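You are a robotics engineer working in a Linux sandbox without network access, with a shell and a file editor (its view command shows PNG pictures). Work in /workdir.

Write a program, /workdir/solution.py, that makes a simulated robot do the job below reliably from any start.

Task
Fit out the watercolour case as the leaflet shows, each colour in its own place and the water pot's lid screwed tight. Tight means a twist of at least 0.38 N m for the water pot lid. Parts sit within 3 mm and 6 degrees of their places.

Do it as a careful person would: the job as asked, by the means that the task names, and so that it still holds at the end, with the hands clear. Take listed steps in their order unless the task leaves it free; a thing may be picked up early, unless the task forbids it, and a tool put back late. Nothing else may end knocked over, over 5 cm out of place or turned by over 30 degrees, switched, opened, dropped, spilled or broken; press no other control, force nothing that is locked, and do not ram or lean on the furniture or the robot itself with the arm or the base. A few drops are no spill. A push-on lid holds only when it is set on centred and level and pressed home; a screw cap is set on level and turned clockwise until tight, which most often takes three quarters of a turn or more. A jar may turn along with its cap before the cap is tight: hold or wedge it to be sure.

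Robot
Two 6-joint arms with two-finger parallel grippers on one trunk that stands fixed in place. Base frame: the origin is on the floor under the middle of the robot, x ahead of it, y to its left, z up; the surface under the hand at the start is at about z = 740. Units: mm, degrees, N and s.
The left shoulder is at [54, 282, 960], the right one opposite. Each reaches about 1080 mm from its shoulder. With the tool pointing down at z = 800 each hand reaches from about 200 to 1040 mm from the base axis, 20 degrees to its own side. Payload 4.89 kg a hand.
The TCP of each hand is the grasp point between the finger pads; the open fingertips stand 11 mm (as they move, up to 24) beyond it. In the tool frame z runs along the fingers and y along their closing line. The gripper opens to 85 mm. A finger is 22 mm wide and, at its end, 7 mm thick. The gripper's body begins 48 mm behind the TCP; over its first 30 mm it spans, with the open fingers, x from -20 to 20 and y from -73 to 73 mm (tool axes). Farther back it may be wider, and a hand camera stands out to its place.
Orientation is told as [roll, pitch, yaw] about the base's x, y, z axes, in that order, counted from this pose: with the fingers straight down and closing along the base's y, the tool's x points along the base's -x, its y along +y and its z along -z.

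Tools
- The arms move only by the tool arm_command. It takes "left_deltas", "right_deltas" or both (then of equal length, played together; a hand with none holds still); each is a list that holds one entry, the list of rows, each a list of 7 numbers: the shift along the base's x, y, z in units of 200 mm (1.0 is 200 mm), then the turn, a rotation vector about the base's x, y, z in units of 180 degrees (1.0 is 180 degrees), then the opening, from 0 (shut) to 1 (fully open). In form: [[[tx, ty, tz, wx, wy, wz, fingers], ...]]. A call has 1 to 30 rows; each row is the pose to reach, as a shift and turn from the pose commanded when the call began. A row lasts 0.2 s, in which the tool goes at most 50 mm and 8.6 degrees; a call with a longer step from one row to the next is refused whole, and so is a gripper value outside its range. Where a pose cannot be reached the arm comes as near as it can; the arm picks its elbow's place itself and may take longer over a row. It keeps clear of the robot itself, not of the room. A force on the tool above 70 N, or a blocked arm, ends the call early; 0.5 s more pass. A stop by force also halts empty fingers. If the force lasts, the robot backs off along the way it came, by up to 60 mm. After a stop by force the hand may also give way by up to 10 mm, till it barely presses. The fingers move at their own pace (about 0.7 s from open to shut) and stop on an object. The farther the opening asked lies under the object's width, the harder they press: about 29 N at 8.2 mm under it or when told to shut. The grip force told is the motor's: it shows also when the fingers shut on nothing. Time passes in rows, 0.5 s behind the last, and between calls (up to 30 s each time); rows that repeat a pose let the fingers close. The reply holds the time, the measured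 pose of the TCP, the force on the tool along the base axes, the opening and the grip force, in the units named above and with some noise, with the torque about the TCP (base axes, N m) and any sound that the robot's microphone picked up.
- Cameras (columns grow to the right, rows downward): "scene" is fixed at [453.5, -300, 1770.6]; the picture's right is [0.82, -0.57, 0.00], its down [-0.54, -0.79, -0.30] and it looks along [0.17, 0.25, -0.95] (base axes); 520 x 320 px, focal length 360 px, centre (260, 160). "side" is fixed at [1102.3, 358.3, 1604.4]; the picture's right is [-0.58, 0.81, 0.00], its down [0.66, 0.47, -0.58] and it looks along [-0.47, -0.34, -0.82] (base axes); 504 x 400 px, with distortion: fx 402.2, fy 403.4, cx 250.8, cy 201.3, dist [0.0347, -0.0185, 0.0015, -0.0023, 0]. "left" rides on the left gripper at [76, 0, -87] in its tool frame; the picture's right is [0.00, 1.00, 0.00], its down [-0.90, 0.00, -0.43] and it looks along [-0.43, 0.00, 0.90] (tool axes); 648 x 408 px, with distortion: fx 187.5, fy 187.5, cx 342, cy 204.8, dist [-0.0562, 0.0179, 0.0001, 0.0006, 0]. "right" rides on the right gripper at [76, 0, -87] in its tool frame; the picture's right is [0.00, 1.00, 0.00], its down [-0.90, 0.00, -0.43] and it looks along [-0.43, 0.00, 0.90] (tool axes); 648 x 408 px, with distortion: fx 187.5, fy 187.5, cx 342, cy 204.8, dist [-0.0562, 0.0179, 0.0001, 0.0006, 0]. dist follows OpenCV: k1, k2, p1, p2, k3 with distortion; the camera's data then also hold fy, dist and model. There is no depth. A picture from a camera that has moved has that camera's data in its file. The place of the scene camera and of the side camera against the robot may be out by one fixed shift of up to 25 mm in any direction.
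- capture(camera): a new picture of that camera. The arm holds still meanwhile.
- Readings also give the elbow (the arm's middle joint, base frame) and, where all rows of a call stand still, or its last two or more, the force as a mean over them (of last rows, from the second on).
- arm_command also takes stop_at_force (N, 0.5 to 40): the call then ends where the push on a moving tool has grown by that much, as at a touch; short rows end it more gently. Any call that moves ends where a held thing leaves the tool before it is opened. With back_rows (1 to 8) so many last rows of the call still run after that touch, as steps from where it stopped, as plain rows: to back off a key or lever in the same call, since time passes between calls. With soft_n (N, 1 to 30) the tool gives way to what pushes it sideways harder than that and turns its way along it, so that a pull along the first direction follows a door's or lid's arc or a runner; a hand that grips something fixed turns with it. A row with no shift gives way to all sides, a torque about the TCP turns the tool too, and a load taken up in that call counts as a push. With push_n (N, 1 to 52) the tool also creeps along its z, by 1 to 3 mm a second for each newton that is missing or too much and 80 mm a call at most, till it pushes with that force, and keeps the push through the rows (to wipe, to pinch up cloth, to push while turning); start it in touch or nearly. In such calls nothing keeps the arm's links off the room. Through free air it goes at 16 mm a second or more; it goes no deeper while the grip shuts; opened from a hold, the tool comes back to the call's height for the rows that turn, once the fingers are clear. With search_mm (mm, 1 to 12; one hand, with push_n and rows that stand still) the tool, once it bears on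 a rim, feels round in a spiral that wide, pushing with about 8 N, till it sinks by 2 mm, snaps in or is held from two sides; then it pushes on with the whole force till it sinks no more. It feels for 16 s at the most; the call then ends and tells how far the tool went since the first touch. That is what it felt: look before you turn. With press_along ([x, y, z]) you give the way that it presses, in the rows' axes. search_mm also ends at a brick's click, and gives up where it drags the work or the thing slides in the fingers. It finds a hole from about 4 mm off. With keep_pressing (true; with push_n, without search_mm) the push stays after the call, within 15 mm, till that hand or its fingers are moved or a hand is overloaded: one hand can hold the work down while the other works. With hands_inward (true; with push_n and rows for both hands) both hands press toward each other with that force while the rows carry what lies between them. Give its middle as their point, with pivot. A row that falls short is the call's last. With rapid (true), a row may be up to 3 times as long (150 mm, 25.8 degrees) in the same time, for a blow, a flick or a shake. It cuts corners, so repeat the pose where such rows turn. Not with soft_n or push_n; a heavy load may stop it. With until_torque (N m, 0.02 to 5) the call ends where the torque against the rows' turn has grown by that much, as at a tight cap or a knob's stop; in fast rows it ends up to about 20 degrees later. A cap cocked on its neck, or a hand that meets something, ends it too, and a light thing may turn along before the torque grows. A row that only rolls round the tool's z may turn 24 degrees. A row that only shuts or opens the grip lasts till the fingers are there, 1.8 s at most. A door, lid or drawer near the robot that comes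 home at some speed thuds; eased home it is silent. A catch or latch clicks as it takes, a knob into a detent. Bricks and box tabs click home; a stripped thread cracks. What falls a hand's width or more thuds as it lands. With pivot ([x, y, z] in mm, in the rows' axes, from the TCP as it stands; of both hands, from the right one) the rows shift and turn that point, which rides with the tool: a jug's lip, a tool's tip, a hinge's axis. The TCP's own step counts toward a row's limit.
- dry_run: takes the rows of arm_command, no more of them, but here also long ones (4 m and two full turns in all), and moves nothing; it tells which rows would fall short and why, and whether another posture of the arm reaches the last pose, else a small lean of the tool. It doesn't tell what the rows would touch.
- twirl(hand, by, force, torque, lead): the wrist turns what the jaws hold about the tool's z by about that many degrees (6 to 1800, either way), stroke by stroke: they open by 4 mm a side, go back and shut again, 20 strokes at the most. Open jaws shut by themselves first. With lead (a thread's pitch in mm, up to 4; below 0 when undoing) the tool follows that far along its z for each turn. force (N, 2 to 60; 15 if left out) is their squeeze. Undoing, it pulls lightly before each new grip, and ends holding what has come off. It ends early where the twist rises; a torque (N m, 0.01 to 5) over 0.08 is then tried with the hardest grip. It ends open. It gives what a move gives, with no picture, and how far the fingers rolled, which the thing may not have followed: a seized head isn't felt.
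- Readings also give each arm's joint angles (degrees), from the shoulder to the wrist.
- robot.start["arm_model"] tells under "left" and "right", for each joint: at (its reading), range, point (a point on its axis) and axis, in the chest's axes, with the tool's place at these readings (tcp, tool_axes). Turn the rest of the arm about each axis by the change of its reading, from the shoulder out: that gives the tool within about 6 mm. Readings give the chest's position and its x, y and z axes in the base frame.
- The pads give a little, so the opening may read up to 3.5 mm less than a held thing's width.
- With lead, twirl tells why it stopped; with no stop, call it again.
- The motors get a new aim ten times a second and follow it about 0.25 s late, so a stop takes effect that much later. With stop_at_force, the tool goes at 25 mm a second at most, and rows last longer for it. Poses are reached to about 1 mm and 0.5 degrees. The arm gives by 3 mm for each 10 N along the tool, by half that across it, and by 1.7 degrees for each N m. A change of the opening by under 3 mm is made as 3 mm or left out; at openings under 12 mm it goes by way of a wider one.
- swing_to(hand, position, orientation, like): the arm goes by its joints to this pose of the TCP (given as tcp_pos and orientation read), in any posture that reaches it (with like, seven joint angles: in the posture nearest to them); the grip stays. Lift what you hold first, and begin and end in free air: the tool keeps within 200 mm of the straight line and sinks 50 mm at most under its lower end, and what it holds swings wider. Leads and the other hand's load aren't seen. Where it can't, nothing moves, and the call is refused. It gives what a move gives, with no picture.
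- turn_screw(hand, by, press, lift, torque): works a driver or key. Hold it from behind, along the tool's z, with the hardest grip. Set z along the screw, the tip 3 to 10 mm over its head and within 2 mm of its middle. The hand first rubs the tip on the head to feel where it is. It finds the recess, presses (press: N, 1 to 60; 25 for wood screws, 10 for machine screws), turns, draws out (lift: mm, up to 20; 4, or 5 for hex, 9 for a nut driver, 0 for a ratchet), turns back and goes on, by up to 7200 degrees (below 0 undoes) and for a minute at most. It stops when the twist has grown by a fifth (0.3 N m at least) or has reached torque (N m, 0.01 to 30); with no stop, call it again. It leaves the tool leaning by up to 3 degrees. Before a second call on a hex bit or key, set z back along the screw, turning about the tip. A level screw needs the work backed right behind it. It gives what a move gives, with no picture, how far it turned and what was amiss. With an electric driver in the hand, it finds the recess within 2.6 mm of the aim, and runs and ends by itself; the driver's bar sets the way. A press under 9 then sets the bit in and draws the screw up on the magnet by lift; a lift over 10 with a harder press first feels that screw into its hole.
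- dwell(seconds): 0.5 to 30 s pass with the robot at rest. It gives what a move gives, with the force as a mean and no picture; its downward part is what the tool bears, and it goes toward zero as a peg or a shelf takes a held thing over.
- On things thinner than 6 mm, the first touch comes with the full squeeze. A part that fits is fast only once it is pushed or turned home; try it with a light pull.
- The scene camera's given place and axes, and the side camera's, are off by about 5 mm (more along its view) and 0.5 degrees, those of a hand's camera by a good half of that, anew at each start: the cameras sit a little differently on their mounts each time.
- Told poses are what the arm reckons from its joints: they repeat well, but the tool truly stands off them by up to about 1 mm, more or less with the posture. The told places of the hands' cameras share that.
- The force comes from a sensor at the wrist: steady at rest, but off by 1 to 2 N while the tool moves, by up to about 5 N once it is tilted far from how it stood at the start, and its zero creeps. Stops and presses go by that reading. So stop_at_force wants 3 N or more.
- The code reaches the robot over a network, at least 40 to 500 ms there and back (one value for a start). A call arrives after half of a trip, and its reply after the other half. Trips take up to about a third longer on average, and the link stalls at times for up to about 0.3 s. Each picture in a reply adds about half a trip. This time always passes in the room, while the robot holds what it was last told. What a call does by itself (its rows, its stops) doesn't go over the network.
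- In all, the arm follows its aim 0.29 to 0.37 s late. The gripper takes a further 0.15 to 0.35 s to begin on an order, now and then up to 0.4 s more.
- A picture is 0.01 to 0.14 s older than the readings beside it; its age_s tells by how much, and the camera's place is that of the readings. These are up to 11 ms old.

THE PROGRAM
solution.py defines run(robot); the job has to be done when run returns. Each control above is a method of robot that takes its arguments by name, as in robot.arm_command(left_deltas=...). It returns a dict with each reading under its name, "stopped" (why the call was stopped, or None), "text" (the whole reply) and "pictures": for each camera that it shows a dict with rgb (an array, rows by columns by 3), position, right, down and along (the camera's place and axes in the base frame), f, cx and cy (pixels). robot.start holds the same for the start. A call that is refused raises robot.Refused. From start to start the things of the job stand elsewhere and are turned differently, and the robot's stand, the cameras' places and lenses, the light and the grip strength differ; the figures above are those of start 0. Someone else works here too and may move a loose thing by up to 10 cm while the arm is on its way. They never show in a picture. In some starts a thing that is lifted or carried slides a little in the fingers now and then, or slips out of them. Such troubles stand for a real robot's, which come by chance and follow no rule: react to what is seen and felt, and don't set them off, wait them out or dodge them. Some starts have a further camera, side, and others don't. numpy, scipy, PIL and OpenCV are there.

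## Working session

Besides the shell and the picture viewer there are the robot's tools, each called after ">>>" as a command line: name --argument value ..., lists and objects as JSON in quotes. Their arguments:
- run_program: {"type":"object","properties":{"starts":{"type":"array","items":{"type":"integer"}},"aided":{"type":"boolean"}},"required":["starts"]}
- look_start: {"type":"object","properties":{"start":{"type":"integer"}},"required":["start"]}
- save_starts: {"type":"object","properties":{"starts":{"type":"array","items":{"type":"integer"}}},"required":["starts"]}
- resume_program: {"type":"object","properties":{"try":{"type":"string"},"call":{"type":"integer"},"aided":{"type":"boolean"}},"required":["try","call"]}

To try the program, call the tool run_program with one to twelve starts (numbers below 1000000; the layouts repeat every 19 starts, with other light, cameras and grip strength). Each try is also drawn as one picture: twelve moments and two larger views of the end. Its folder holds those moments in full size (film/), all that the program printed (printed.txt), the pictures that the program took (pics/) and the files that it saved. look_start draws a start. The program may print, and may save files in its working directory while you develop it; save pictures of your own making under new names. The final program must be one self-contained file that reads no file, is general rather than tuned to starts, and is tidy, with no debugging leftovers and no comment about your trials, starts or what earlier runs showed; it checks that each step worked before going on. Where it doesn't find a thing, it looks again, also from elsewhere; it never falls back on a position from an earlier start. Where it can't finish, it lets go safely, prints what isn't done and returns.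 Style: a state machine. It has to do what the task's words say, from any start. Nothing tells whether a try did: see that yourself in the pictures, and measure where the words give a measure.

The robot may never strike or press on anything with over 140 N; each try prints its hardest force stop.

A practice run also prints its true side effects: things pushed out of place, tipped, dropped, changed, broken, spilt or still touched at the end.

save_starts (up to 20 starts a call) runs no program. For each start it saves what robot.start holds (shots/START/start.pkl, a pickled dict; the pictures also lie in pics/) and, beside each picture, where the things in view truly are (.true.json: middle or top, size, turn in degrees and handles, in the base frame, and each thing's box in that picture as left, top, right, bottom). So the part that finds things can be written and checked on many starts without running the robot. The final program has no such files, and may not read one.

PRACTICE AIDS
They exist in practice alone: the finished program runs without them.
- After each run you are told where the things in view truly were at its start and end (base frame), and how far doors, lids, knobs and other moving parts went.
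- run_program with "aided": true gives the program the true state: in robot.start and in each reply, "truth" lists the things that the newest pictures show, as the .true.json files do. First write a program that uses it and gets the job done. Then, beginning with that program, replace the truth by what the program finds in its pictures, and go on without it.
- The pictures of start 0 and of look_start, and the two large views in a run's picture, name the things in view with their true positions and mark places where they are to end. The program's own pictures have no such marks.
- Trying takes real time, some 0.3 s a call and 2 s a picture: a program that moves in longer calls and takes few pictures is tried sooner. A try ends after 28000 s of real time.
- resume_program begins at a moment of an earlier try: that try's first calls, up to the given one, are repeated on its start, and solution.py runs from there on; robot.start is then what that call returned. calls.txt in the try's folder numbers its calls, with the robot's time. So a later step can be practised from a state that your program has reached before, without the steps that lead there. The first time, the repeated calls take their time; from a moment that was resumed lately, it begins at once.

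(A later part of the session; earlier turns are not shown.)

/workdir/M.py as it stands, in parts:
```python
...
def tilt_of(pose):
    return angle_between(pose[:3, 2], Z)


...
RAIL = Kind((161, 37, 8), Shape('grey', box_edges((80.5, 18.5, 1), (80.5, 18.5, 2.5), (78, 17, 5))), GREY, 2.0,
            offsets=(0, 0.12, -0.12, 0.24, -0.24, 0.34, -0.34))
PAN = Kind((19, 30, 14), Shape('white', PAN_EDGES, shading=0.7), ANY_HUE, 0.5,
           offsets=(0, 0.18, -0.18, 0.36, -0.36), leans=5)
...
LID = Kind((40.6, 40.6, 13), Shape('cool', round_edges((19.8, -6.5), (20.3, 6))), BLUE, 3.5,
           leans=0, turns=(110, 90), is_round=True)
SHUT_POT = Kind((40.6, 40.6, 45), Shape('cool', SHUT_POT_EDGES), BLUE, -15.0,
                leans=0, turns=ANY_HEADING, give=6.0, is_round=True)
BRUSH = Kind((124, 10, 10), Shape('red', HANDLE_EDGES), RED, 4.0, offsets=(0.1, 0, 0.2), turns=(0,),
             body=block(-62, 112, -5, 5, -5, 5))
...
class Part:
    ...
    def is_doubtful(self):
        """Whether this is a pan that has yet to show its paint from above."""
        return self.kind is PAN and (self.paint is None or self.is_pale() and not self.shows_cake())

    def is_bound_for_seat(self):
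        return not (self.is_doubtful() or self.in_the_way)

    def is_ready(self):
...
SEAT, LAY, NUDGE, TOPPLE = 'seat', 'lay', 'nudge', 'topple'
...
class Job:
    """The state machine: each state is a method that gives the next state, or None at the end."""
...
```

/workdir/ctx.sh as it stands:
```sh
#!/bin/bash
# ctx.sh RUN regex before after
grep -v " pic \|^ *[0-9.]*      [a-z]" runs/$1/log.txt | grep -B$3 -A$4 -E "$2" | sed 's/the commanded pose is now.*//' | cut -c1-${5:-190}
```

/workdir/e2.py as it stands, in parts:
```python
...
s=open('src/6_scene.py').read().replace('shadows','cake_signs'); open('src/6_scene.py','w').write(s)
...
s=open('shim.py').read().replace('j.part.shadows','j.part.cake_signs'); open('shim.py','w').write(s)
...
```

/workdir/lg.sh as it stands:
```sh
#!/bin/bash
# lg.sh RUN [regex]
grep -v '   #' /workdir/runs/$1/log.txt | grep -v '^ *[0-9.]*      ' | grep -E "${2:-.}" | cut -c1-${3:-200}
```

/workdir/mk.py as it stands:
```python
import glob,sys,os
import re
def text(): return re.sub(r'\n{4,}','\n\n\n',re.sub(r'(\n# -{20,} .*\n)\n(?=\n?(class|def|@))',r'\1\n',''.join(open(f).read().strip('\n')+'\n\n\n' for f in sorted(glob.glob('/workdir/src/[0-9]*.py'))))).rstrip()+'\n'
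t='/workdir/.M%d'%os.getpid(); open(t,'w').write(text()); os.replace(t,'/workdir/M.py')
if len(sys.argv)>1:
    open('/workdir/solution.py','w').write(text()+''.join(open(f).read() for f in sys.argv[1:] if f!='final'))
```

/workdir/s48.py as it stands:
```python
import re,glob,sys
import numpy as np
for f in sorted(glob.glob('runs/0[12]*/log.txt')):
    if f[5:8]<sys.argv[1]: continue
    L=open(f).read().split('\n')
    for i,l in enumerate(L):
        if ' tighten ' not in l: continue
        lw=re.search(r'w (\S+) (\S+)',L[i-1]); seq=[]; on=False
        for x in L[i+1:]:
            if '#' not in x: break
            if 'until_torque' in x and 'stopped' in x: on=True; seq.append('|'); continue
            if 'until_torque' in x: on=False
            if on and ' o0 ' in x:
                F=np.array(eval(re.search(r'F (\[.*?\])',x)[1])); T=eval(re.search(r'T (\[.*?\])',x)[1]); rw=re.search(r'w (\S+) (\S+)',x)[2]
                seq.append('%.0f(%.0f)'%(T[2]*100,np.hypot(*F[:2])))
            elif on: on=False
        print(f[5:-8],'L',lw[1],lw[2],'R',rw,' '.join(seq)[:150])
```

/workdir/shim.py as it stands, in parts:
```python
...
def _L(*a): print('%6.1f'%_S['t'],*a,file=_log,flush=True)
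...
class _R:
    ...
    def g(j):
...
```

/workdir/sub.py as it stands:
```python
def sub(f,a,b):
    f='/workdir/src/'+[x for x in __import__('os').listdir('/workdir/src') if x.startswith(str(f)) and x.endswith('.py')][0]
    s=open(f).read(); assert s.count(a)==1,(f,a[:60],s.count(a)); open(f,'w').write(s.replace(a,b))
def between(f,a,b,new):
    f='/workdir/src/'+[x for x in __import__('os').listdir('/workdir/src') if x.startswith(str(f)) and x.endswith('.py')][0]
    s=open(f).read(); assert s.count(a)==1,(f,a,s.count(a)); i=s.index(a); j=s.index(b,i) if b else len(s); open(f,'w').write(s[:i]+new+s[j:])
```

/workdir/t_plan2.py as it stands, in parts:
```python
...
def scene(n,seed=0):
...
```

```bash
cd /workdir && export OMP_NUM_THREADS=1 && cat ends.py && python ends.py 029 && python s48.py 029 | cut -c1-200
```

```text
from rv import *
import sys,json
ims=[]
for run in sorted(glob.glob('runs/%s_*'%sys.argv[1])):
    fs=sorted((f for f in glob.glob(run+'/pics/*.png') if '/000_' not in f),key=lambda f:int(f.split('/')[-1].split('_')[0]))
    V=load(run[5:]); es=list(V.values())[-4:]; case=es[-1]['case']
    x,y=np.meshgrid(np.arange(100,-100,-.8),np.arange(165,-165,-.8),indexing='ij'); P=carry(case,np.stack([x,y,0*x+24],-1))
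    best=np.full(x.shape,1e9); im=np.zeros(x.shape+(3,),np.uint8)
    for e in es:
        v=e['view']; px,ins=v.project(P); ins&=~hidden(v.eye,P.reshape(-1,3),v.blocks).reshape(x.shape); d=np.where(ins,np.linalg.norm(P-v.eye-[30,0,0],axis=-1),1e9)
        m=d<best; best[m]=d[m]; im[m]=cv2.remap(v.rgb,px.astype(np.float32),None,cv2.INTER_LINEAR)[m]
    cv2.putText(im,run[-3:],(2,14),0,.5,(255,0,0),2); ims.append(im)
show(ims,3)
029_start221 L 37.6 25.3 R 25.0 | 28(1) 33(1) 39(2) 44(1) 49(1) 55(1) 60(1)
029_start222 L 37.5 36.2 R 35.8 | 21(1) 27(1) 33(1) 36(1) 42(1) 47(1) 47(1) 51(2)
029_start223 L 37.7 30.5 R 30.5 | 23(0) 30(1) 34(1) 32(1) 41(1) 48(1) 52(2)
029_start224 L 37.6 35.6 R 36.0 | 23(1) 29(0) 33(1) 40(0) 42(0) 47(1) 50(0) 51(0) 52(2) 51(2) 41(4) | 0(0) 41(1) 59(2)
029_start225 L 37.5 28.7 R 28.7 | 20(0) 32(0) 36(0) 41(1) 44(1) 47(1) 52(1) 32(1) 33(3) 38(4) 39(4) | 7(1) 53(0)
029_start226 L 37.2 28.6 R 28.6 | 25(2) 32(2) 38(1) 40(1) 44(1) 51(1) 58(2)
029_start227 L 37.4 27.8 R 27.5 | 25(1) 34(1) 38(1) 42(1) 49(1) 38(1) 24(2) 37(3) 47(4) 51(4) 53(5) | 27(3) 53(3)
029_start228 L 37.6 34.3 R 34.6 | 23(1) 27(1) 32(1) 33(1) 36(3) 38(2) 38(3) 28(4) 26(4) 35(5) 44(6) | 29(1) 49(1)
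029_start229 L 37.4 40.4 R 41.0 | 19(1) 25(1) 31(1) 36(1) 40(1) 45(0) 51(1)
029_start230 L 37.7 32.3 R 32.7 | 24(1) 28(1) 34(1) 33(0) 37(2) 39(3) 43(2) 46(3) 50(4) 53(5)
029_start231 L 37.2 29.0 R 29.9 | 20(0) 25(0) 31(1) 36(0) 42(0) 47(0) 53(0)
029_start232 L 37.3 31.7 R 31.9 | 27(1) 32(0) 41(0) 43(0) 47(0) 53(0) 59(1)
```

View /workdir/v/a.png

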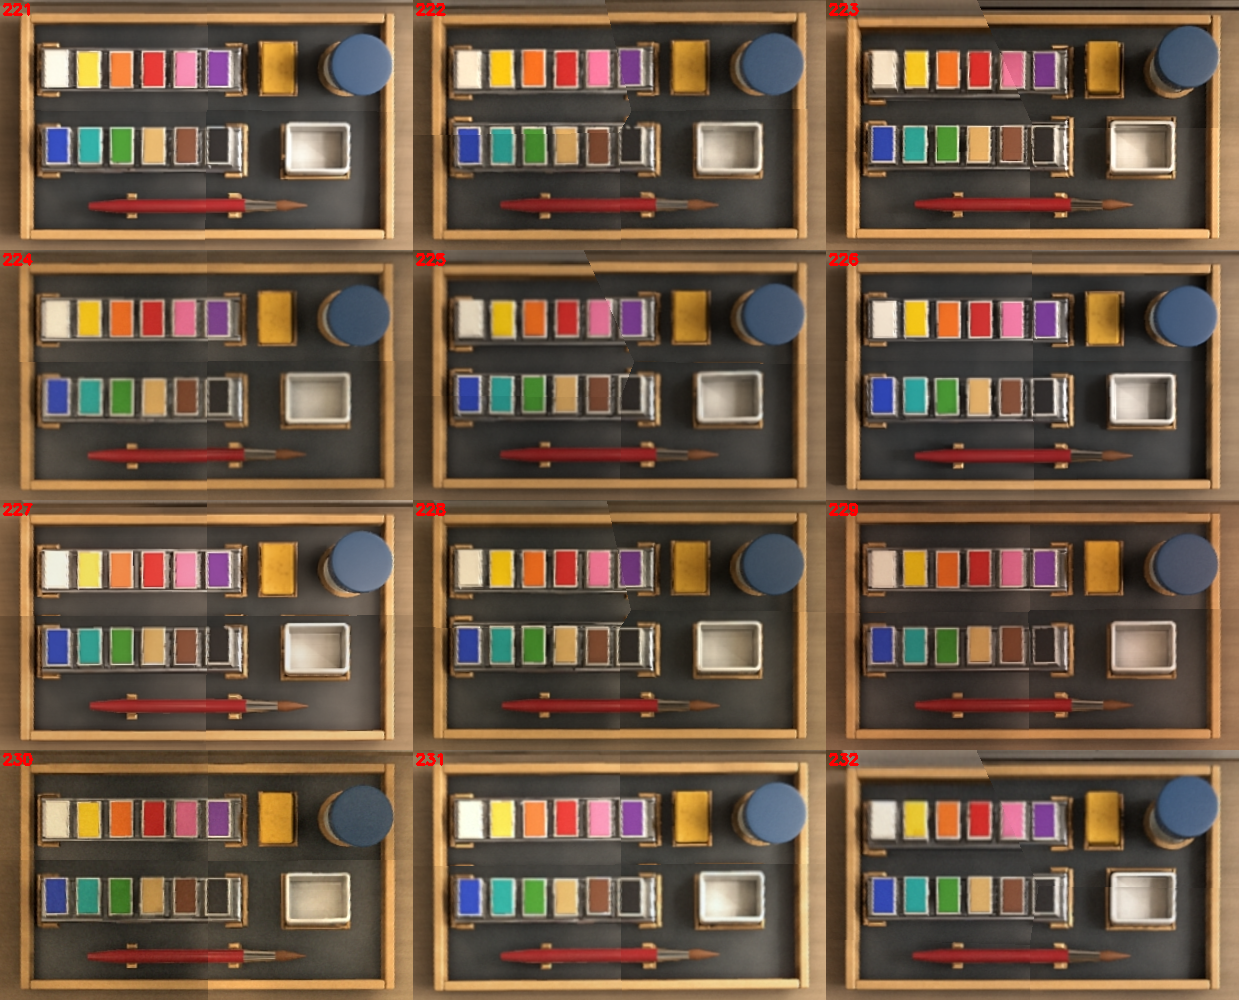

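```bash
cd /workdir && ./lg.sh 029_start221 "push_n|set_lid_on|start_thread|lift_pot|clamp_pot|SETBACK|look lid|seen.*>.*w41|look water" | cut -c1-190
```

```text
 645.4 look water pot cpu35
 705.0 look lid cpu36
 712.1   seen (783.3 -412.9 751.2|t19.9 y1.1) 0.72  plan right seat (789.5 -414.6 768.9|t19.9 h-13.9) > (711.3 -174.4 823.7|t0.0 h110.0) w41/55
 725.4 set_lid_on lid cpu36
 736.4 start_thread lid cpu36
 744.3 lift_pot lid cpu36
 746.5 clamp_pot shut water pot cpu36
 766.3   SETBACK the pot does not hang on it
 796.7 look lid cpu38
 801.1   seen (703.3 -292.0 754.8|t0.0 y-7.2) 0.66  plan right seat (703.3 -292.0 773.7|t0.0 h-7.2) > (711.5 -174.3 823.7|t0.0 h110.0) w41/55
 827.5 set_lid_on lid cpu38
 839.6 start_thread lid cpu38
 847.5 lift_pot lid cpu38
 849.7 clamp_pot shut water pot cpu38
```

```bash
cd /workdir && ./ctx.sh 029_start221 "SETBACK the pot" 34 3 170; echo; ./ctx.sh 029_start231 "SETBACK it does not go" 20 2 190; echo;  ./ctx.sh 029_start232 "SETBACK it does not go" 20 2 190
```

```text
 705.0 look lid cpu36
 709.9    #420 r 20  o55 [880.4, -446.3, 797.5] [1.4, 19.7, 1.7] F [-2.3, 0.2, -0.5] T [-0.04, -0.27, 0.07] w 54.7 0.1  
 712.1    #422 r 7  o55 [804.9, -414.4, 811.2] [1.4, 19.6, 1.7] F [-2.1, 0.2, -0.2] T [-0.04, -0.27, 0.07] w 54.7 0.1  
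 712.1   seen (783.3 -412.9 751.2|t19.9 y1.1) 0.72  plan right seat (789.5 -414.6 768.9|t19.9 h-13.9) > (711.3 -174.4 823.7|t0.0 h110.0) w41/55
 712.1 take lid cpu36
 713.6    #424 r 3  o55 [801.1, -418.4, 801.9] [0.6, 19.9, -13.7] F [-1.9, 0.5, -0.1] T [-0.1, -0.23, 0.05] w 54.7 0.0  
 716.8    #425 r 12 {'stop_at_force': 6} o55 [789.4, -414.3, 768.6] [0.6, 19.9, -13.7] F [-1.9, 0.2, 0.3] T [-0.05, -0.26, 0.06] w 54.7 0.1  
 718.3    #426 r 2  o31 [789.4, -414.3, 768.6] [0.6, 19.9, -13.7] F [-1.9, 0.2, 0.1] T [-0.03, -0.26, 0.06] w 41.3 23.6  
 720.0    #427 r 5  o31 [789.4, -414.4, 800.7] [0.6, 19.9, -13.7] F [-2.0, 0.4, -0.7] T [-0.05, -0.22, 0.05] w 41.3 24.0  
 720.0 bring lid cpu36
 725.4    #428 r 23  o31 [711.5, -174.6, 848.7] [-0.2, 0.0, 109.7] F [-1.6, 0.2, -0.6] T [-0.06, -0.23, 0.03] w 41.3 23.3  
 725.4   held  case (665.7 -60.5 748.3|t0.0 y-0.1)
 725.4 set_lid_on lid cpu36
 726.6    #430 r 2  o31 [711.7, -174.7, 841.1] [-0.2, 0.0, 109.7] F [-1.2, 0.2, -0.4] T [-0.05, -0.17, 0.04] w 41.3 23.5  
 727.5    #431 r 1  o31 [711.7, -174.7, 841.1] [-0.2, 0.0, 109.7] F [-1.0, 0.1, -0.4] T [-0.04, -0.13, 0.03] w 41.3 23.8  
 728.4    #432 r 1  o31 [711.7, -174.7, 841.1] [-0.2, 0.0, 109.7] F [-1.1, 0.3, -0.5] T [-0.05, -0.15, 0.04] w 41.3 23.6  
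 729.4    #433 r 1  o31 [711.7, -174.7, 841.1] [-0.2, 0.0, 109.7] F [-0.6, 0.3, -0.6] T [-0.06, -0.09, 0.04] w 41.3 24.3  
 730.3    #434 r 1  o31 [711.7, -174.7, 841.1] [-0.2, 0.0, 109.7] F [-1.1, 0.2, -0.5] T [-0.05, -0.16, 0.03] w 41.3 23.3  
 731.4    #435 r 2  o31 [711.7, -174.7, 828.7] [-0.2, 0.0, 109.7] F [-1.1, 0.3, -0.2] T [-0.08, -0.15, 0.03] w 41.3 23.9  
 733.5    #436 r 15 {'stop_at_force': 4} o31 [711.6, -174.8, 825.1] [-0.2, 0.0, 109.7] F [-1.3, 0.0, 0.7] T [-0.05, -0.19, 0.02] w 41.3 23.6 stopped in row 8 (right hand)
 735.5    #437 r 6 {'push_n': 12} o31 [711.6, -174.8, 819.8] [0.0, 0.2, 109.7] F [-3.2, 0.7, 12.2] T [-0.25, 0.06, 0.02] w 41.3 23.5  
 736.4    #438 r 1  o31 [711.4, -174.8, 820.0] [-0.1, 0.1, 109.7] F [-2.0, 0.4, 4.6] T [-0.15, -0.03, 0.01] w 41.3 23.5  
 736.4 start_thread lid cpu36
 741.1    #439 r 20 {'push_n': 10} o31 [712.6, -174.0, 819.5] [0.2, -0.4, -40.1] F [-0.9, 1.6, 9.5] T [0.14, -0.16, 0.05] w 41.3 24.2  
 743.4    #440 r 8 {'push_n': 10} o31 [713.2, -174.5, 819.6] [0.6, 0.0, -99.9] F [-0.9, 1.6, 9.1] T [0.0, -0.31, 0.04] w 41.3 23.5  
 744.3    #441 r 1  o31 [712.2, -174.6, 819.7] [0.5, -0.2, -100.0] F [-0.7, 0.6, 5.3] T [-0.03, -0.29, 0.02] w 41.3 23.6  
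 744.3 lift_pot lid cpu36
 746.5    #442 r 7  o31 [712.3, -174.6, 876.7] [0.1, -0.4, -100.0] F [-1.4, 0.1, -1.2] T [-0.02, -0.19, 0.01] w 41.3 23.9  
 746.5 clamp_pot shut water pot cpu36
 751.0    #443 r 19  o31 [706.4, -252.1, 887.8] [-0.3, 0.0, 47.1] F [-1.0, 0.5, -0.8] T [-0.09, -0.13, 0.02] w 40.8 23.2  
 754.0    #444 r 11  o31 [704.5, -291.5, 893.3] [-0.2, -0.1, 124.5] F [-0.7, 0.9, -0.4] T [-0.14, -0.1, 0.01] w 40.8 22.8  
 758.5    #445 l 19  o56 [627.3, -215.8, 889.8] [-0.2, -64.7, -44.9] F [1.2, 3.5, 0.1] T [-0.14, 0.04, -0.32] w 56.0 0.0  
 764.4    #446 l 26 {'stop_at_force': 6} o56 [691.7, -279.3, 847.1] [-0.2, -64.8, -44.9] F [1.4, 2.5, 0.4] T [-0.05, 0.04, -0.25] w 56.0 0.2  
 766.3    #447 l 2  o0 [691.6, -279.3, 847.1] [-0.2, -64.8, -44.9] F [1.1, 2.7, 0.5] T [-0.05, 0.04, -0.24] w 0.0 20.0  
 766.3   SETBACK the pot does not hang on it
 766.3 recover lid cpu36
 767.5    #448 r 2  o0 [704.4, -291.5, 893.3] [-0.2, -0.1, 124.9] F [-0.8, 0.6, -0.5] T [-0.11, -0.12, 0.02] w 40.8 23.1  
 769.4    #449 l 2  o56 [691.6, -279.3, 847.1] [-0.2, -64.8, -44.9] F [1.2, 2.7, 0.3] T [-0.05, 0.03, -0.24] w 56.0 0.1  

 275.9 look orange pan cpu23
 278.9    #177 l 10  o36 [637.3, 164.4, 844.1] [-0.1, -0.2, -161.6] F [-0.2, 0.4, -0.3] T [-0.07, -0.04, -0.01] w 36.7 0.1  
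 280.6    #179 l 4  o36 [716.8, 227.3, 824.1] [-0.1, -0.2, -161.5] F [-0.9, 0.1, -0.2] T [-0.03, -0.15, 0.0] w 36.7 0.1  
 280.6   seen (713.3 226.0 755.9|t0.0 y17.5) 0.76  plan left seat (719.8 228.0 778.9|t0.0 h-162.5) > (759.7 101.4 789.9|t0.0 h90.1) w30/36
 280.6 take orange pan cpu24
 282.2    #181 l 2  o36 [719.8, 228.5, 814.0] [-0.2, -0.2, -162.4] F [-0.1, 0.4, -0.7] T [-0.06, -0.02, 0.0] w 36.7 0.0  
 285.3    #182 l 12 {'stop_at_force': 6} o36 [719.7, 228.6, 778.0] [-0.2, -0.2, -162.4] F [-0.7, 0.5, 0.0] T [-0.08, -0.11, -0.01] w 36.7 0.1  
 286.8    #183 l 2  o20 [720.0, 228.5, 779.3] [-0.1, -0.2, -162.4] F [-0.8, 0.5, 0.2] T [-0.12, -0.13, 0.0] w 30.0 26.6  
 288.6    #184 l 5  o20 [719.6, 228.4, 810.5] [-0.2, -0.2, -162.4] F [-0.2, 0.4, -0.9] T [-0.06, -0.05, -0.02] w 30.0 26.5  
 288.6 bring orange pan cpu24
 293.5    #185 l 21  o20 [743.6, 152.6, 814.8] [0.1, 0.5, -12.9] F [-0.5, 0.6, -0.6] T [-0.08, -0.08, 0.01] w 30.0 26.4  
 297.1    #186 l 14  o20 [760.0, 101.3, 815.3] [-0.1, 0.3, 90.1] F [-0.5, 0.6, -1.1] T [-0.09, -0.07, 0.01] w 30.0 27.1  
 297.1   held  case (714.8 40.4 748.8|t0.0 y0.3)
 297.1 seat orange pan cpu24
 298.4    #188 l 2  o20 [759.2, 102.0, 808.4] [-0.1, 0.3, 90.6] F [0.1, 0.9, -0.5] T [-0.14, 0.0, 0.0] w 30.0 26.9  
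 301.3    #189 l 14 {'stop_at_force': 4} o20 [759.3, 102.1, 793.5] [-0.1, 0.3, 90.5] F [-0.4, 0.9, 0.3] T [-0.11, -0.08, 0.01] w 30.0 27.1 stopped in row 11 (left hand): the force on the too
 301.3   height 3.6
 318.7    #190 l 3 {'push_n': 8, 'search_mm': 4} o20 [760.3, 100.0, 792.8] [1.1, -1.7, 90.0] F [-9.2, 14.8, 11.0] T [0.33, 0.15, 0.16] w 30.0 27.0  
 319.6    #191 l 1  o20 [760.5, 99.9, 792.9] [1.1, -1.7, 90.0] F [-7.3, 14.0, 5.1] T [0.33, 0.16, 0.15] w 30.0 26.4  
 321.3    #192 l 5  o20 [762.2, 95.0, 821.1] [0.7, -0.7, 89.7] F [0.1, 1.3, -0.7] T [-0.17, 0.0, 0.0] w 30.0 27.2  
 321.3   SETBACK it does not go into its seat
 321.3 recover orange pan cpu24
 322.2    #193 l 1  o20 [762.1, 95.1, 821.0] [0.7, -0.7, 89.7] F [0.1, 1.1, -0.5] T [-0.16, 0.02, 0.0] w 30.0 26.5  

 810.1 check sponge cpu37
 810.1 look dish cpu37
 814.2    #433 r 13  o54 [963.8, -373.8, 842.2] [0.0, 0.2, 9.2] F [-0.8, 0.1, -0.3] T [-0.01, -0.11, 0.02] w 54.0 0.1  
 816.5    #435 r 4  o54 [891.7, -422.7, 822.4] [0.0, 0.1, 9.1] F [0.1, 0.2, 0.2] T [0.0, 0.03, 0.03] w 54.0 0.1  
 816.5   seen (890.6 -422.4 756.4|t0.0 y9.0) 0.80  plan right seat (890.6 -422.4 777.4|t0.0 h9.0) > (797.9 -98.3 785.3|t0.0 h90.1) w40/54
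 816.5 take dish cpu37
 818.3    #437 r 2  o54 [890.8, -421.8, 812.0] [0.0, 0.1, 9.2] F [0.2, 0.2, 0.8] T [-0.02, 0.03, 0.04] w 54.0 0.0  
 821.7    #438 r 12 {'stop_at_force': 6} o54 [890.9, -422.8, 777.1] [0.0, 0.2, 9.2] F [-0.6, -0.5, 0.1] T [0.07, -0.07, 0.04] w 54.0 0.1  
 823.4    #439 r 2  o30 [890.9, -422.7, 777.2] [0.1, 0.1, 9.1] F [-0.6, -0.2, 0.9] T [0.04, -0.1, 0.03] w 40.0 28.4  
 825.4    #440 r 5  o30 [890.7, -422.6, 809.5] [0.0, 0.1, 9.2] F [-0.1, 0.1, -0.5] T [-0.01, 0.01, 0.01] w 40.0 28.9  
 825.4 bring dish cpu37
 829.5    #441 r 16  o30 [798.2, -98.1, 810.3] [0.1, -0.3, 89.8] F [-0.4, 0.2, 0.0] T [-0.03, -0.05, 0.03] w 40.0 28.8  
 829.5   held  case (814.7 -10.6 748.9|t0.0 y0.1)
 829.5 seat dish cpu37
 831.3    #443 r 2  o30 [798.0, -98.3, 802.9] [0.0, -0.3, 89.8] F [-0.4, 0.4, -0.8] T [-0.06, -0.06, 0.05] w 40.0 29.0  
 834.5    #444 r 14 {'stop_at_force': 4} o30 [798.2, -98.6, 788.4] [0.0, -0.3, 89.8] F [0.2, -0.6, 0.4] T [0.07, 0.03, 0.04] w 40.0 29.2 stopped in row 12 (right hand): the force on the tool
 834.5   height 3.1
 852.0    #445 r 3 {'push_n': 8, 'search_mm': 4} o30 [797.6, -98.0, 788.2] [-0.6, 0.2, 89.6] F [2.3, -1.6, 7.3] T [0.12, 0.02, 0.0] w 40.0 29.6  
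 853.1    #446 r 1  o30 [797.4, -98.0, 788.2] [-0.5, 0.2, 89.7] F [1.7, 0.4, 3.7] T [0.04, -0.01, 0.05] w 40.0 29.4  
 855.0    #447 r 5  o30 [795.8, -98.0, 816.3] [-0.6, 0.2, 89.8] F [-0.9, -0.4, -0.8] T [0.06, -0.1, 0.02] w 40.0 28.8  
 855.0   SETBACK it does not go into its seat
 855.0 recover dish cpu37
 856.1    #448 r 1  o30 [796.2, -97.9, 816.8] [-0.6, 0.2, 89.8] F [-0.7, -0.3, -1.2] T [0.05, -0.08, 0.01] w 40.0 28.9  
```

```bash
cd /workdir && for s in 225 226 230 232; do echo == $s; ./ctx.sh 029_start$s "SETBACK the grip missed" 8 0 170; done
```

```text
== 225
 636.9    #332 r 4  o44 [691.0, 61.2, 823.7] [0.1, 0.0, -39.9] F [0.7, -0.3, 0.1] T [0.07, 0.09, 0.0] w 43.9 0.0  
 636.9   seen (691.7 62.6 755.6|t0.0 y139.2) 0.63  plan right seat (691.7 62.6 778.6|t0.0 h-40.8) > (798.0 -67.4 789.6|t0.0 h-90.1) w30/44
 636.9 take beige pan cpu33
 638.9    #334 r 2  o44 [691.2, 62.6, 813.7] [0.1, 0.0, -40.9] F [0.1, -0.2, -0.1] T [0.03, 0.01, 0.03] w 43.9 0.0  
 642.2    #335 r 12 {'stop_at_force': 6} o44 [691.9, 62.7, 778.8] [0.0, 0.0, -40.9] F [0.2, -0.2, 0.0] T [0.04, 0.03, 0.02] w 43.9 0.1  
 644.0    #336 r 2  o20 [691.8, 62.7, 778.8] [0.0, 0.0, -40.9] F [0.4, -0.2, -0.1] T [0.05, 0.05, 0.01] w 20.0 0.0  
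 645.8    #337 r 2  o44 [691.8, 62.7, 778.8] [0.0, 0.0, -40.9] F [0.2, -0.2, 0.0] T [0.04, 0.02, 0.01] w 43.9 0.1  
 647.9    #338 r 6  o44 [691.7, 62.7, 823.5] [0.0, 0.0, -40.9] F [-0.1, 0.2, -0.7] T [-0.01, -0.03, 0.0] w 43.9 0.1  
 647.9   SETBACK the grip missed
== 226
 291.6    #160 l 4  o44 [758.0, 81.1, 835.4] [-0.1, -15.1, -88.5] F [0.9, 0.5, -0.2] T [-0.1, 0.12, -0.05] w 44.4 0.0  
 291.6   seen (758.2 64.4 769.5|t90.0 y92.2) 0.45  plan left lay (758.0 70.3 795.2|t15.0 h-87.8) > (698.4 210.1 773.2|t55.0 h30.2) w30/44
 291.6 take white pan cpu28
 293.5    #162 l 2  o44 [757.7, 79.1, 828.4] [-0.1, -15.1, -88.0] F [1.0, 1.0, 0.0] T [-0.12, 0.16, -0.03] w 44.4 0.1  
 296.8    #163 l 12 {'stop_at_force': 6} o44 [757.4, 70.5, 795.2] [-0.1, -15.1, -88.0] F [0.9, 1.0, 0.1] T [-0.15, 0.13, -0.02] w 44.4 0.0  
 298.6    #164 l 2  o20 [757.4, 70.5, 795.3] [-0.1, -15.1, -88.0] F [0.9, 1.1, 0.2] T [-0.16, 0.13, -0.01] w 20.4 0.1  
 300.5    #165 l 2  o44 [757.4, 70.5, 795.3] [-0.1, -15.1, -88.0] F [0.7, 0.9, 0.4] T [-0.12, 0.11, -0.02] w 44.4 0.0  
 302.6    #166 l 6  o44 [757.5, 70.6, 840.0] [-0.1, -15.1, -88.0] F [0.4, 0.8, -0.5] T [-0.14, 0.07, -0.03] w 44.4 0.1  
 302.6   SETBACK the grip missed
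== 230
 578.7    #354 l 4  o44 [752.9, 375.9, 824.6] [0.1, -0.1, 90.3] F [-0.6, 0.2, -0.4] T [-0.03, -0.05, -0.01] w 43.9 0.0  
 578.7   seen (753.5 376.2 756.2|t0.0 y89.8) 0.71  plan left seat (753.5 376.2 779.2|t0.0 h89.8) > (697.5 32.9 790.2|t0.0 h90.8) w30/44
 578.7 take beige pan cpu36
 580.1    #356 l 2  o44 [752.8, 375.9, 814.8] [0.1, 0.0, 89.8] F [-0.7, 0.0, -0.5] T [-0.01, -0.08, 0.0] w 43.9 0.1  
 583.4    #357 l 12 {'stop_at_force': 6} o44 [753.7, 376.4, 779.5] [0.1, 0.0, 89.8] F [-0.5, -0.1, -0.5] T [0.01, -0.05, 0.01] w 43.9 0.2  
 585.0    #358 l 2  o20 [753.7, 376.4, 779.4] [0.1, 0.0, 89.8] F [-0.6, 0.1, -0.4] T [-0.02, -0.08, 0.01] w 20.0 0.1  
 586.6    #359 l 2  o44 [753.7, 376.4, 779.4] [0.1, 0.0, 89.8] F [-0.6, 0.2, -0.7] T [-0.04, -0.08, 0.01] w 43.9 0.1  
 588.6    #360 l 6  o44 [753.6, 376.3, 824.3] [0.0, 0.0, 89.8] F [-0.7, 0.1, -0.6] T [-0.03, -0.08, -0.02] w 43.9 0.1  
 588.6   SETBACK the grip missed
== 232
 122.9    #77 r 6  o51 [750.4, -257.3, 818.5] [0.1, -0.1, -89.9] F [-0.3, -0.4, -0.3] T [0.06, -0.05, 0.0] w 51.3 0.0  
 122.9   seen (749.7 -296.1 752.9|t0.0 y89.9) 0.48  plan right seat (749.7 -257.5 773.7|t0.0 h-90.1) > (859.7 6.6 781.7|t0.0 h90.0) w37/51
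 122.9 take back rail cpu14
 124.8    #79 r 2  o51 [749.4, -257.6, 809.3] [0.1, -0.1, -89.9] F [-0.1, 0.3, 0.6] T [-0.04, -0.02, 0.02] w 51.3 0.1  
 128.1    #80 r 12 {'stop_at_force': 6} o51 [749.5, -257.7, 773.7] [0.1, -0.1, -89.9] F [-0.4, -0.5, -0.3] T [0.07, -0.07, 0.01] w 51.3 0.0  
 130.0    #81 r 2  o27 [749.4, -257.7, 773.7] [0.1, -0.1, -89.9] F [-0.5, -0.5, 0.2] T [0.09, -0.08, 0.02] w 27.3 0.0  
 132.0    #82 r 2  o51 [749.4, -257.7, 773.7] [0.1, -0.1, -89.9] F [-0.4, -0.4, -0.3] T [0.07, -0.05, 0.01] w 51.3 0.0  
 134.1    #83 r 6  o51 [749.9, -257.6, 818.7] [0.2, -0.1, -89.9] F [-0.1, 0.0, -0.2] T [0.0, -0.02, 0.0] w 51.3 0.2  
 134.1   SETBACK the grip missed
```

```bash
cd /workdir && export OMP_NUM_THREADS=1 && python - <<'E'
from sub import *
sub(6,'''        return not (self.is_doubtful() or self.in_the_way)
''','''        """Whether the part may go straight to its seat; a lid that leans is first laid flat, to be held level."""
        is_leaning_lid = self.kind is LID and tilt_of(self.pose) > 3 and self.tries < 4
        return not (self.is_doubtful() or self.in_the_way or is_leaning_lid)
''')
E
python mk.py; ./ctx.sh 026_start117 "SETBACK.*held thing" 16 3 200 | head -24; grep -n "SETBACK" runs/024_start117/log.txt | head -3;  ./ctx.sh 024_start117 "SETBACK.*held thing" 6 3 160 | head -12
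```

```text
 268.8    #90 l 15  o85 [760.5, 30.1, 851.6] [-0.1, 0.4, -0.1] F [0.8, 0.7, -0.1] T [-0.11, 0.13, 0.0] w 85.2 0.1  
 270.6    #92 l 4  o85 [760.5, 161.9, 852.3] [-0.3, 0.3, 0.0] F [0.3, 0.8, 0.7] T [-0.13, 0.02, 0.0] w 85.2 0.1  
 272.1    #94 l 3  o85 [830.2, 162.2, 891.9] [-0.1, 0.1, -0.1] F [0.6, 0.2, 0.9] T [-0.03, 0.07, -0.02] w 85.2 0.1  
 273.9    #96 l 4  o85 [830.7, 30.2, 892.0] [-0.1, 0.1, -0.1] F [0.2, 1.4, 0.3] T [-0.21, 0.05, 0.0] w 85.2 0.0  
 273.9   case (715.3 40.7 749.1|t0.0 y0.0) mounts [array([1.1, 1.9, 1.4]), array([ 1.5, -0.3, -2.3])]
 273.9 look front rail cpu27
 280.9    #98 l 9  o51 [691.1, -113.0, 900.9] [-14.5, -46.7, 36.2] F [-1.3, 2.5, 1.0] T [-0.27, 0.0, -0.3] w 51.1 0.1  
 283.1    #100 l 6  o51 [654.1, -182.4, 816.2] [-14.8, -47.1, 36.4] F [-1.4, 1.7, 2.0] T [-0.22, 0.1, -0.18] w 51.1 0.0  
 283.1   seen (748.2 -147.1 770.1|t168.7 y80.2) 0.71 TRUE pan rail e[0.2 0.9 0.1] t169 y27.0 plan left topple (686.5 -173.7 785.5|t49.0 h30.2) > (642.5 -183.8 880.3|t67.0 h-149.9) w37/51
 283.1 take front rail cpu27
 284.5    #102 l 2  o51 [661.5, -181.2, 808.1] [-14.8, -47.1, 36.4] F [-1.1, 2.5, 1.2] T [-0.27, 0.06, -0.26] w 51.1 0.1  
 287.7    #103 l 12 {'stop_at_force': 6} o51 [686.5, -173.6, 785.8] [-14.8, -47.1, 36.4] F [-1.2, 1.9, 1.6] T [-0.23, 0.04, -0.23] w 51.1 0.0  
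 289.4    #104 l 2  o27 [686.4, -173.7, 785.9] [-14.8, -47.1, 36.4] F [-1.4, 2.0, 1.7] T [-0.25, 0.04, -0.26] w 36.9 32.5  
 291.2    #105 l 5  o27 [686.6, -173.9, 817.4] [-14.7, -47.0, 36.3] F [-1.6, 2.0, 0.2] T [-0.24, 0.02, -0.27] w 36.9 32.6  
 291.2 bring front rail cpu27
 295.0    #106 l 21  o27 [665.2, -178.6, 879.3] [57.3, -7.8, -61.3] F [-1.3, 1.9, 0.8] T [-0.2, 0.01, -0.29] w 27.2 0.2 stopped in row 14 (left hand): the held thing left the tool; 
 295.0   SETBACK stopped in row 14 (left hand): the held thing left the tool; 
 295.0 recover front rail cpu27
 296.0    #107 l 1  o27 [665.0, -178.7, 879.3] [57.2, -7.8, -61.3] F [-2.0, 2.3, 1.3] T [-0.25, 0.02, -0.36] w 27.2 0.1  
 297.6    #108 l 2  o51 [665.0, -178.7, 879.3] [57.2, -7.8, -61.3] F [-1.7, 2.0, 1.2] T [-0.22, 0.02, -0.32] w 51.1 0.0  
93: 110.8   SETBACK stopped in row 10 (right hand): the held thing left the tool; the commanded pose is now the measured one
192: 201.8   SETBACK stopped in row 6 (right hand): the held thing left the tool; the commanded pose is now the measured one
347: 354.1   SETBACK it does not go into its seat
 101.3    #63 r 2  o51 [768.1, -318.3, 808.7] [0.1, -0.1, -5.4] F [0.0, -0.3, 0.4] T [0.03, -0.01, 0.01] w 51.1 0.1  
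 104.5    #64 r 12 {'stop_at_force': 6} o51 [768.3, -317.4, 773.5] [0.1, -0.1, -5.4] F [-0.4, 0.0, 0.4] T [0.01, -0.08, 0.0] w 51.1 0.1  
 106.1    #65 r 2  o27 [768.4, -318.1, 773.7] [0.1, -0.1, -5.4] F [-0.5, -0.5, 0.4] T [0.03, -0.06, 0.03] w 36.9 31.9  
 108.0    #66 r 6  o27 [768.2, -318.0, 813.8] [0.1, -0.1, -5.4] F [-0.2, 0.1, -0.9] T [-0.01, -0.02, 0.0] w 36.9 32.0  
 108.0 bring back rail cpu19
 110.8    #67 r 20  o27 [764.8, -118.5, 873.8] [-0.1, 0.1, 41.7] F [0.0, -0.1, -0.1] T [0.03, -0.03, 0.0] w 27.2 0.0 stopped in row 10 (right hand): the held th
 110.8   SETBACK stopped in row 10 (right hand): the held thing left the tool; 
 110.8 recover back rail cpu19
 111.7    #68 r 1  o27 [764.8, -118.5, 873.7] [0.0, 0.1, 41.6] F [-0.1, -0.2, -0.2] T [0.05, -0.03, 0.0] w 27.2 0.0  
 113.5    #69 r 2  o51 [764.8, -118.5, 873.8] [0.0, 0.1, 41.6] F [0.0, -0.2, -0.1] T [0.05, -0.02, 0.0] w 51.1 0.1  
--
 193.4   seen (650.0 -245.7 752.9|t0.0 y90.4) 0.81 TRUE pan rail e[ 0.  -0.7 -0.1] t0 y-90.0 plan right seat (650.0 -245.7 773.7|t0.0 h-89.6) > (699.1 96.2 781.
```

```bash
cd /workdir && export OMP_NUM_THREADS=1 && cat > chaos2.py <<'E'


# ======== dev: overturn a rail, drop parts, skip the pans
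_ac=_R.arm_command; _done={}; _rng=[]; _flip={'on':None}
def _g(s):
    if not _rng: _rng.append(np.random.default_rng(int(np.asarray(s.start['pictures']['scene']['rgb']).sum()))); _flip['on']=_rng[0].random()<0.5
    return _rng[0]
_io=is_overturned
def is_overturned(rail,views): return bool(_flip['on']) or _io(rail,views)
_tp=Job.topple
def _topple(j):
    _flip['on']=False; return _tp(j)
Job.topple=_topple
def _chaos(s,**k):
    j=_S['job']; h='left' if 'left_deltas' in k else 'right'; rows=k[h+'_deltas'][0]; g=_g(s)
    if _flip['on'] and j.setbacks>2: _flip['on']=False
    if _S['state']=='bring' and j.holding and h==j.plan.arm.name and len(k)==1 and len(rows)>5 and j.part.step.name not in _done and j.plan.purpose==SEAT:
        _done[j.part.step.name]=1
        if g.random()<{RAIL:0.55,LID:0.4,SHUT_POT:0,BRUSH:0.4}.get(j.part.kind,0.25):
            n=int(g.integers(len(rows)//3,len(rows)-3)); rows=[list(r) for r in rows[:n+3]]
            for r in rows[n:]: r[6]=min(1,(j.plan.grip.width+14)/85)
            r=dict(_ac(s,**{h+'_deltas':[rows]})); r['stopped']='TEST DROP'; return r
    if _S['state']=='hand_back' and h=='left' and 'hb' not in _done:
        _done['hb']=1
        if g.random()<0.6:
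            _ac(s,right_deltas=[[[0,0,0,0,0,0,0.65]]*2]); r=dict(_ac(s,**k)); r['stopped']='TEST DROP'; return r
    return _ac(s,**k)
_R.arm_command=_chaos
class _End(Exception): pass
def _due(j):
    loose=[p for p in j.scene.parts if not p.seated and (p.kind is not PAN or p.in_the_way and p.pose is not None)]
    if not loose or j.setbacks>14: raise _End([p.step.name for p in loose])
    return [p for p in loose if p.in_the_way and p.pose is not None] or loose[:1]
Job.due_parts=_due
def run(robot):
    j=_S['job']=Job(_R(robot))
    try: j.run()
    except _End as e: print('END, left:',e)
    except Exception: _L(_tb.format_exc()); print(_tb.format_exc()[-600:])
    raise RuntimeError('test build')
E
rm -rf src_030; cp -r src src_030; python mk.py shim.py chaos2.py; python -c "import solution"; rm -f log.txt
```

```text
(no output)
```

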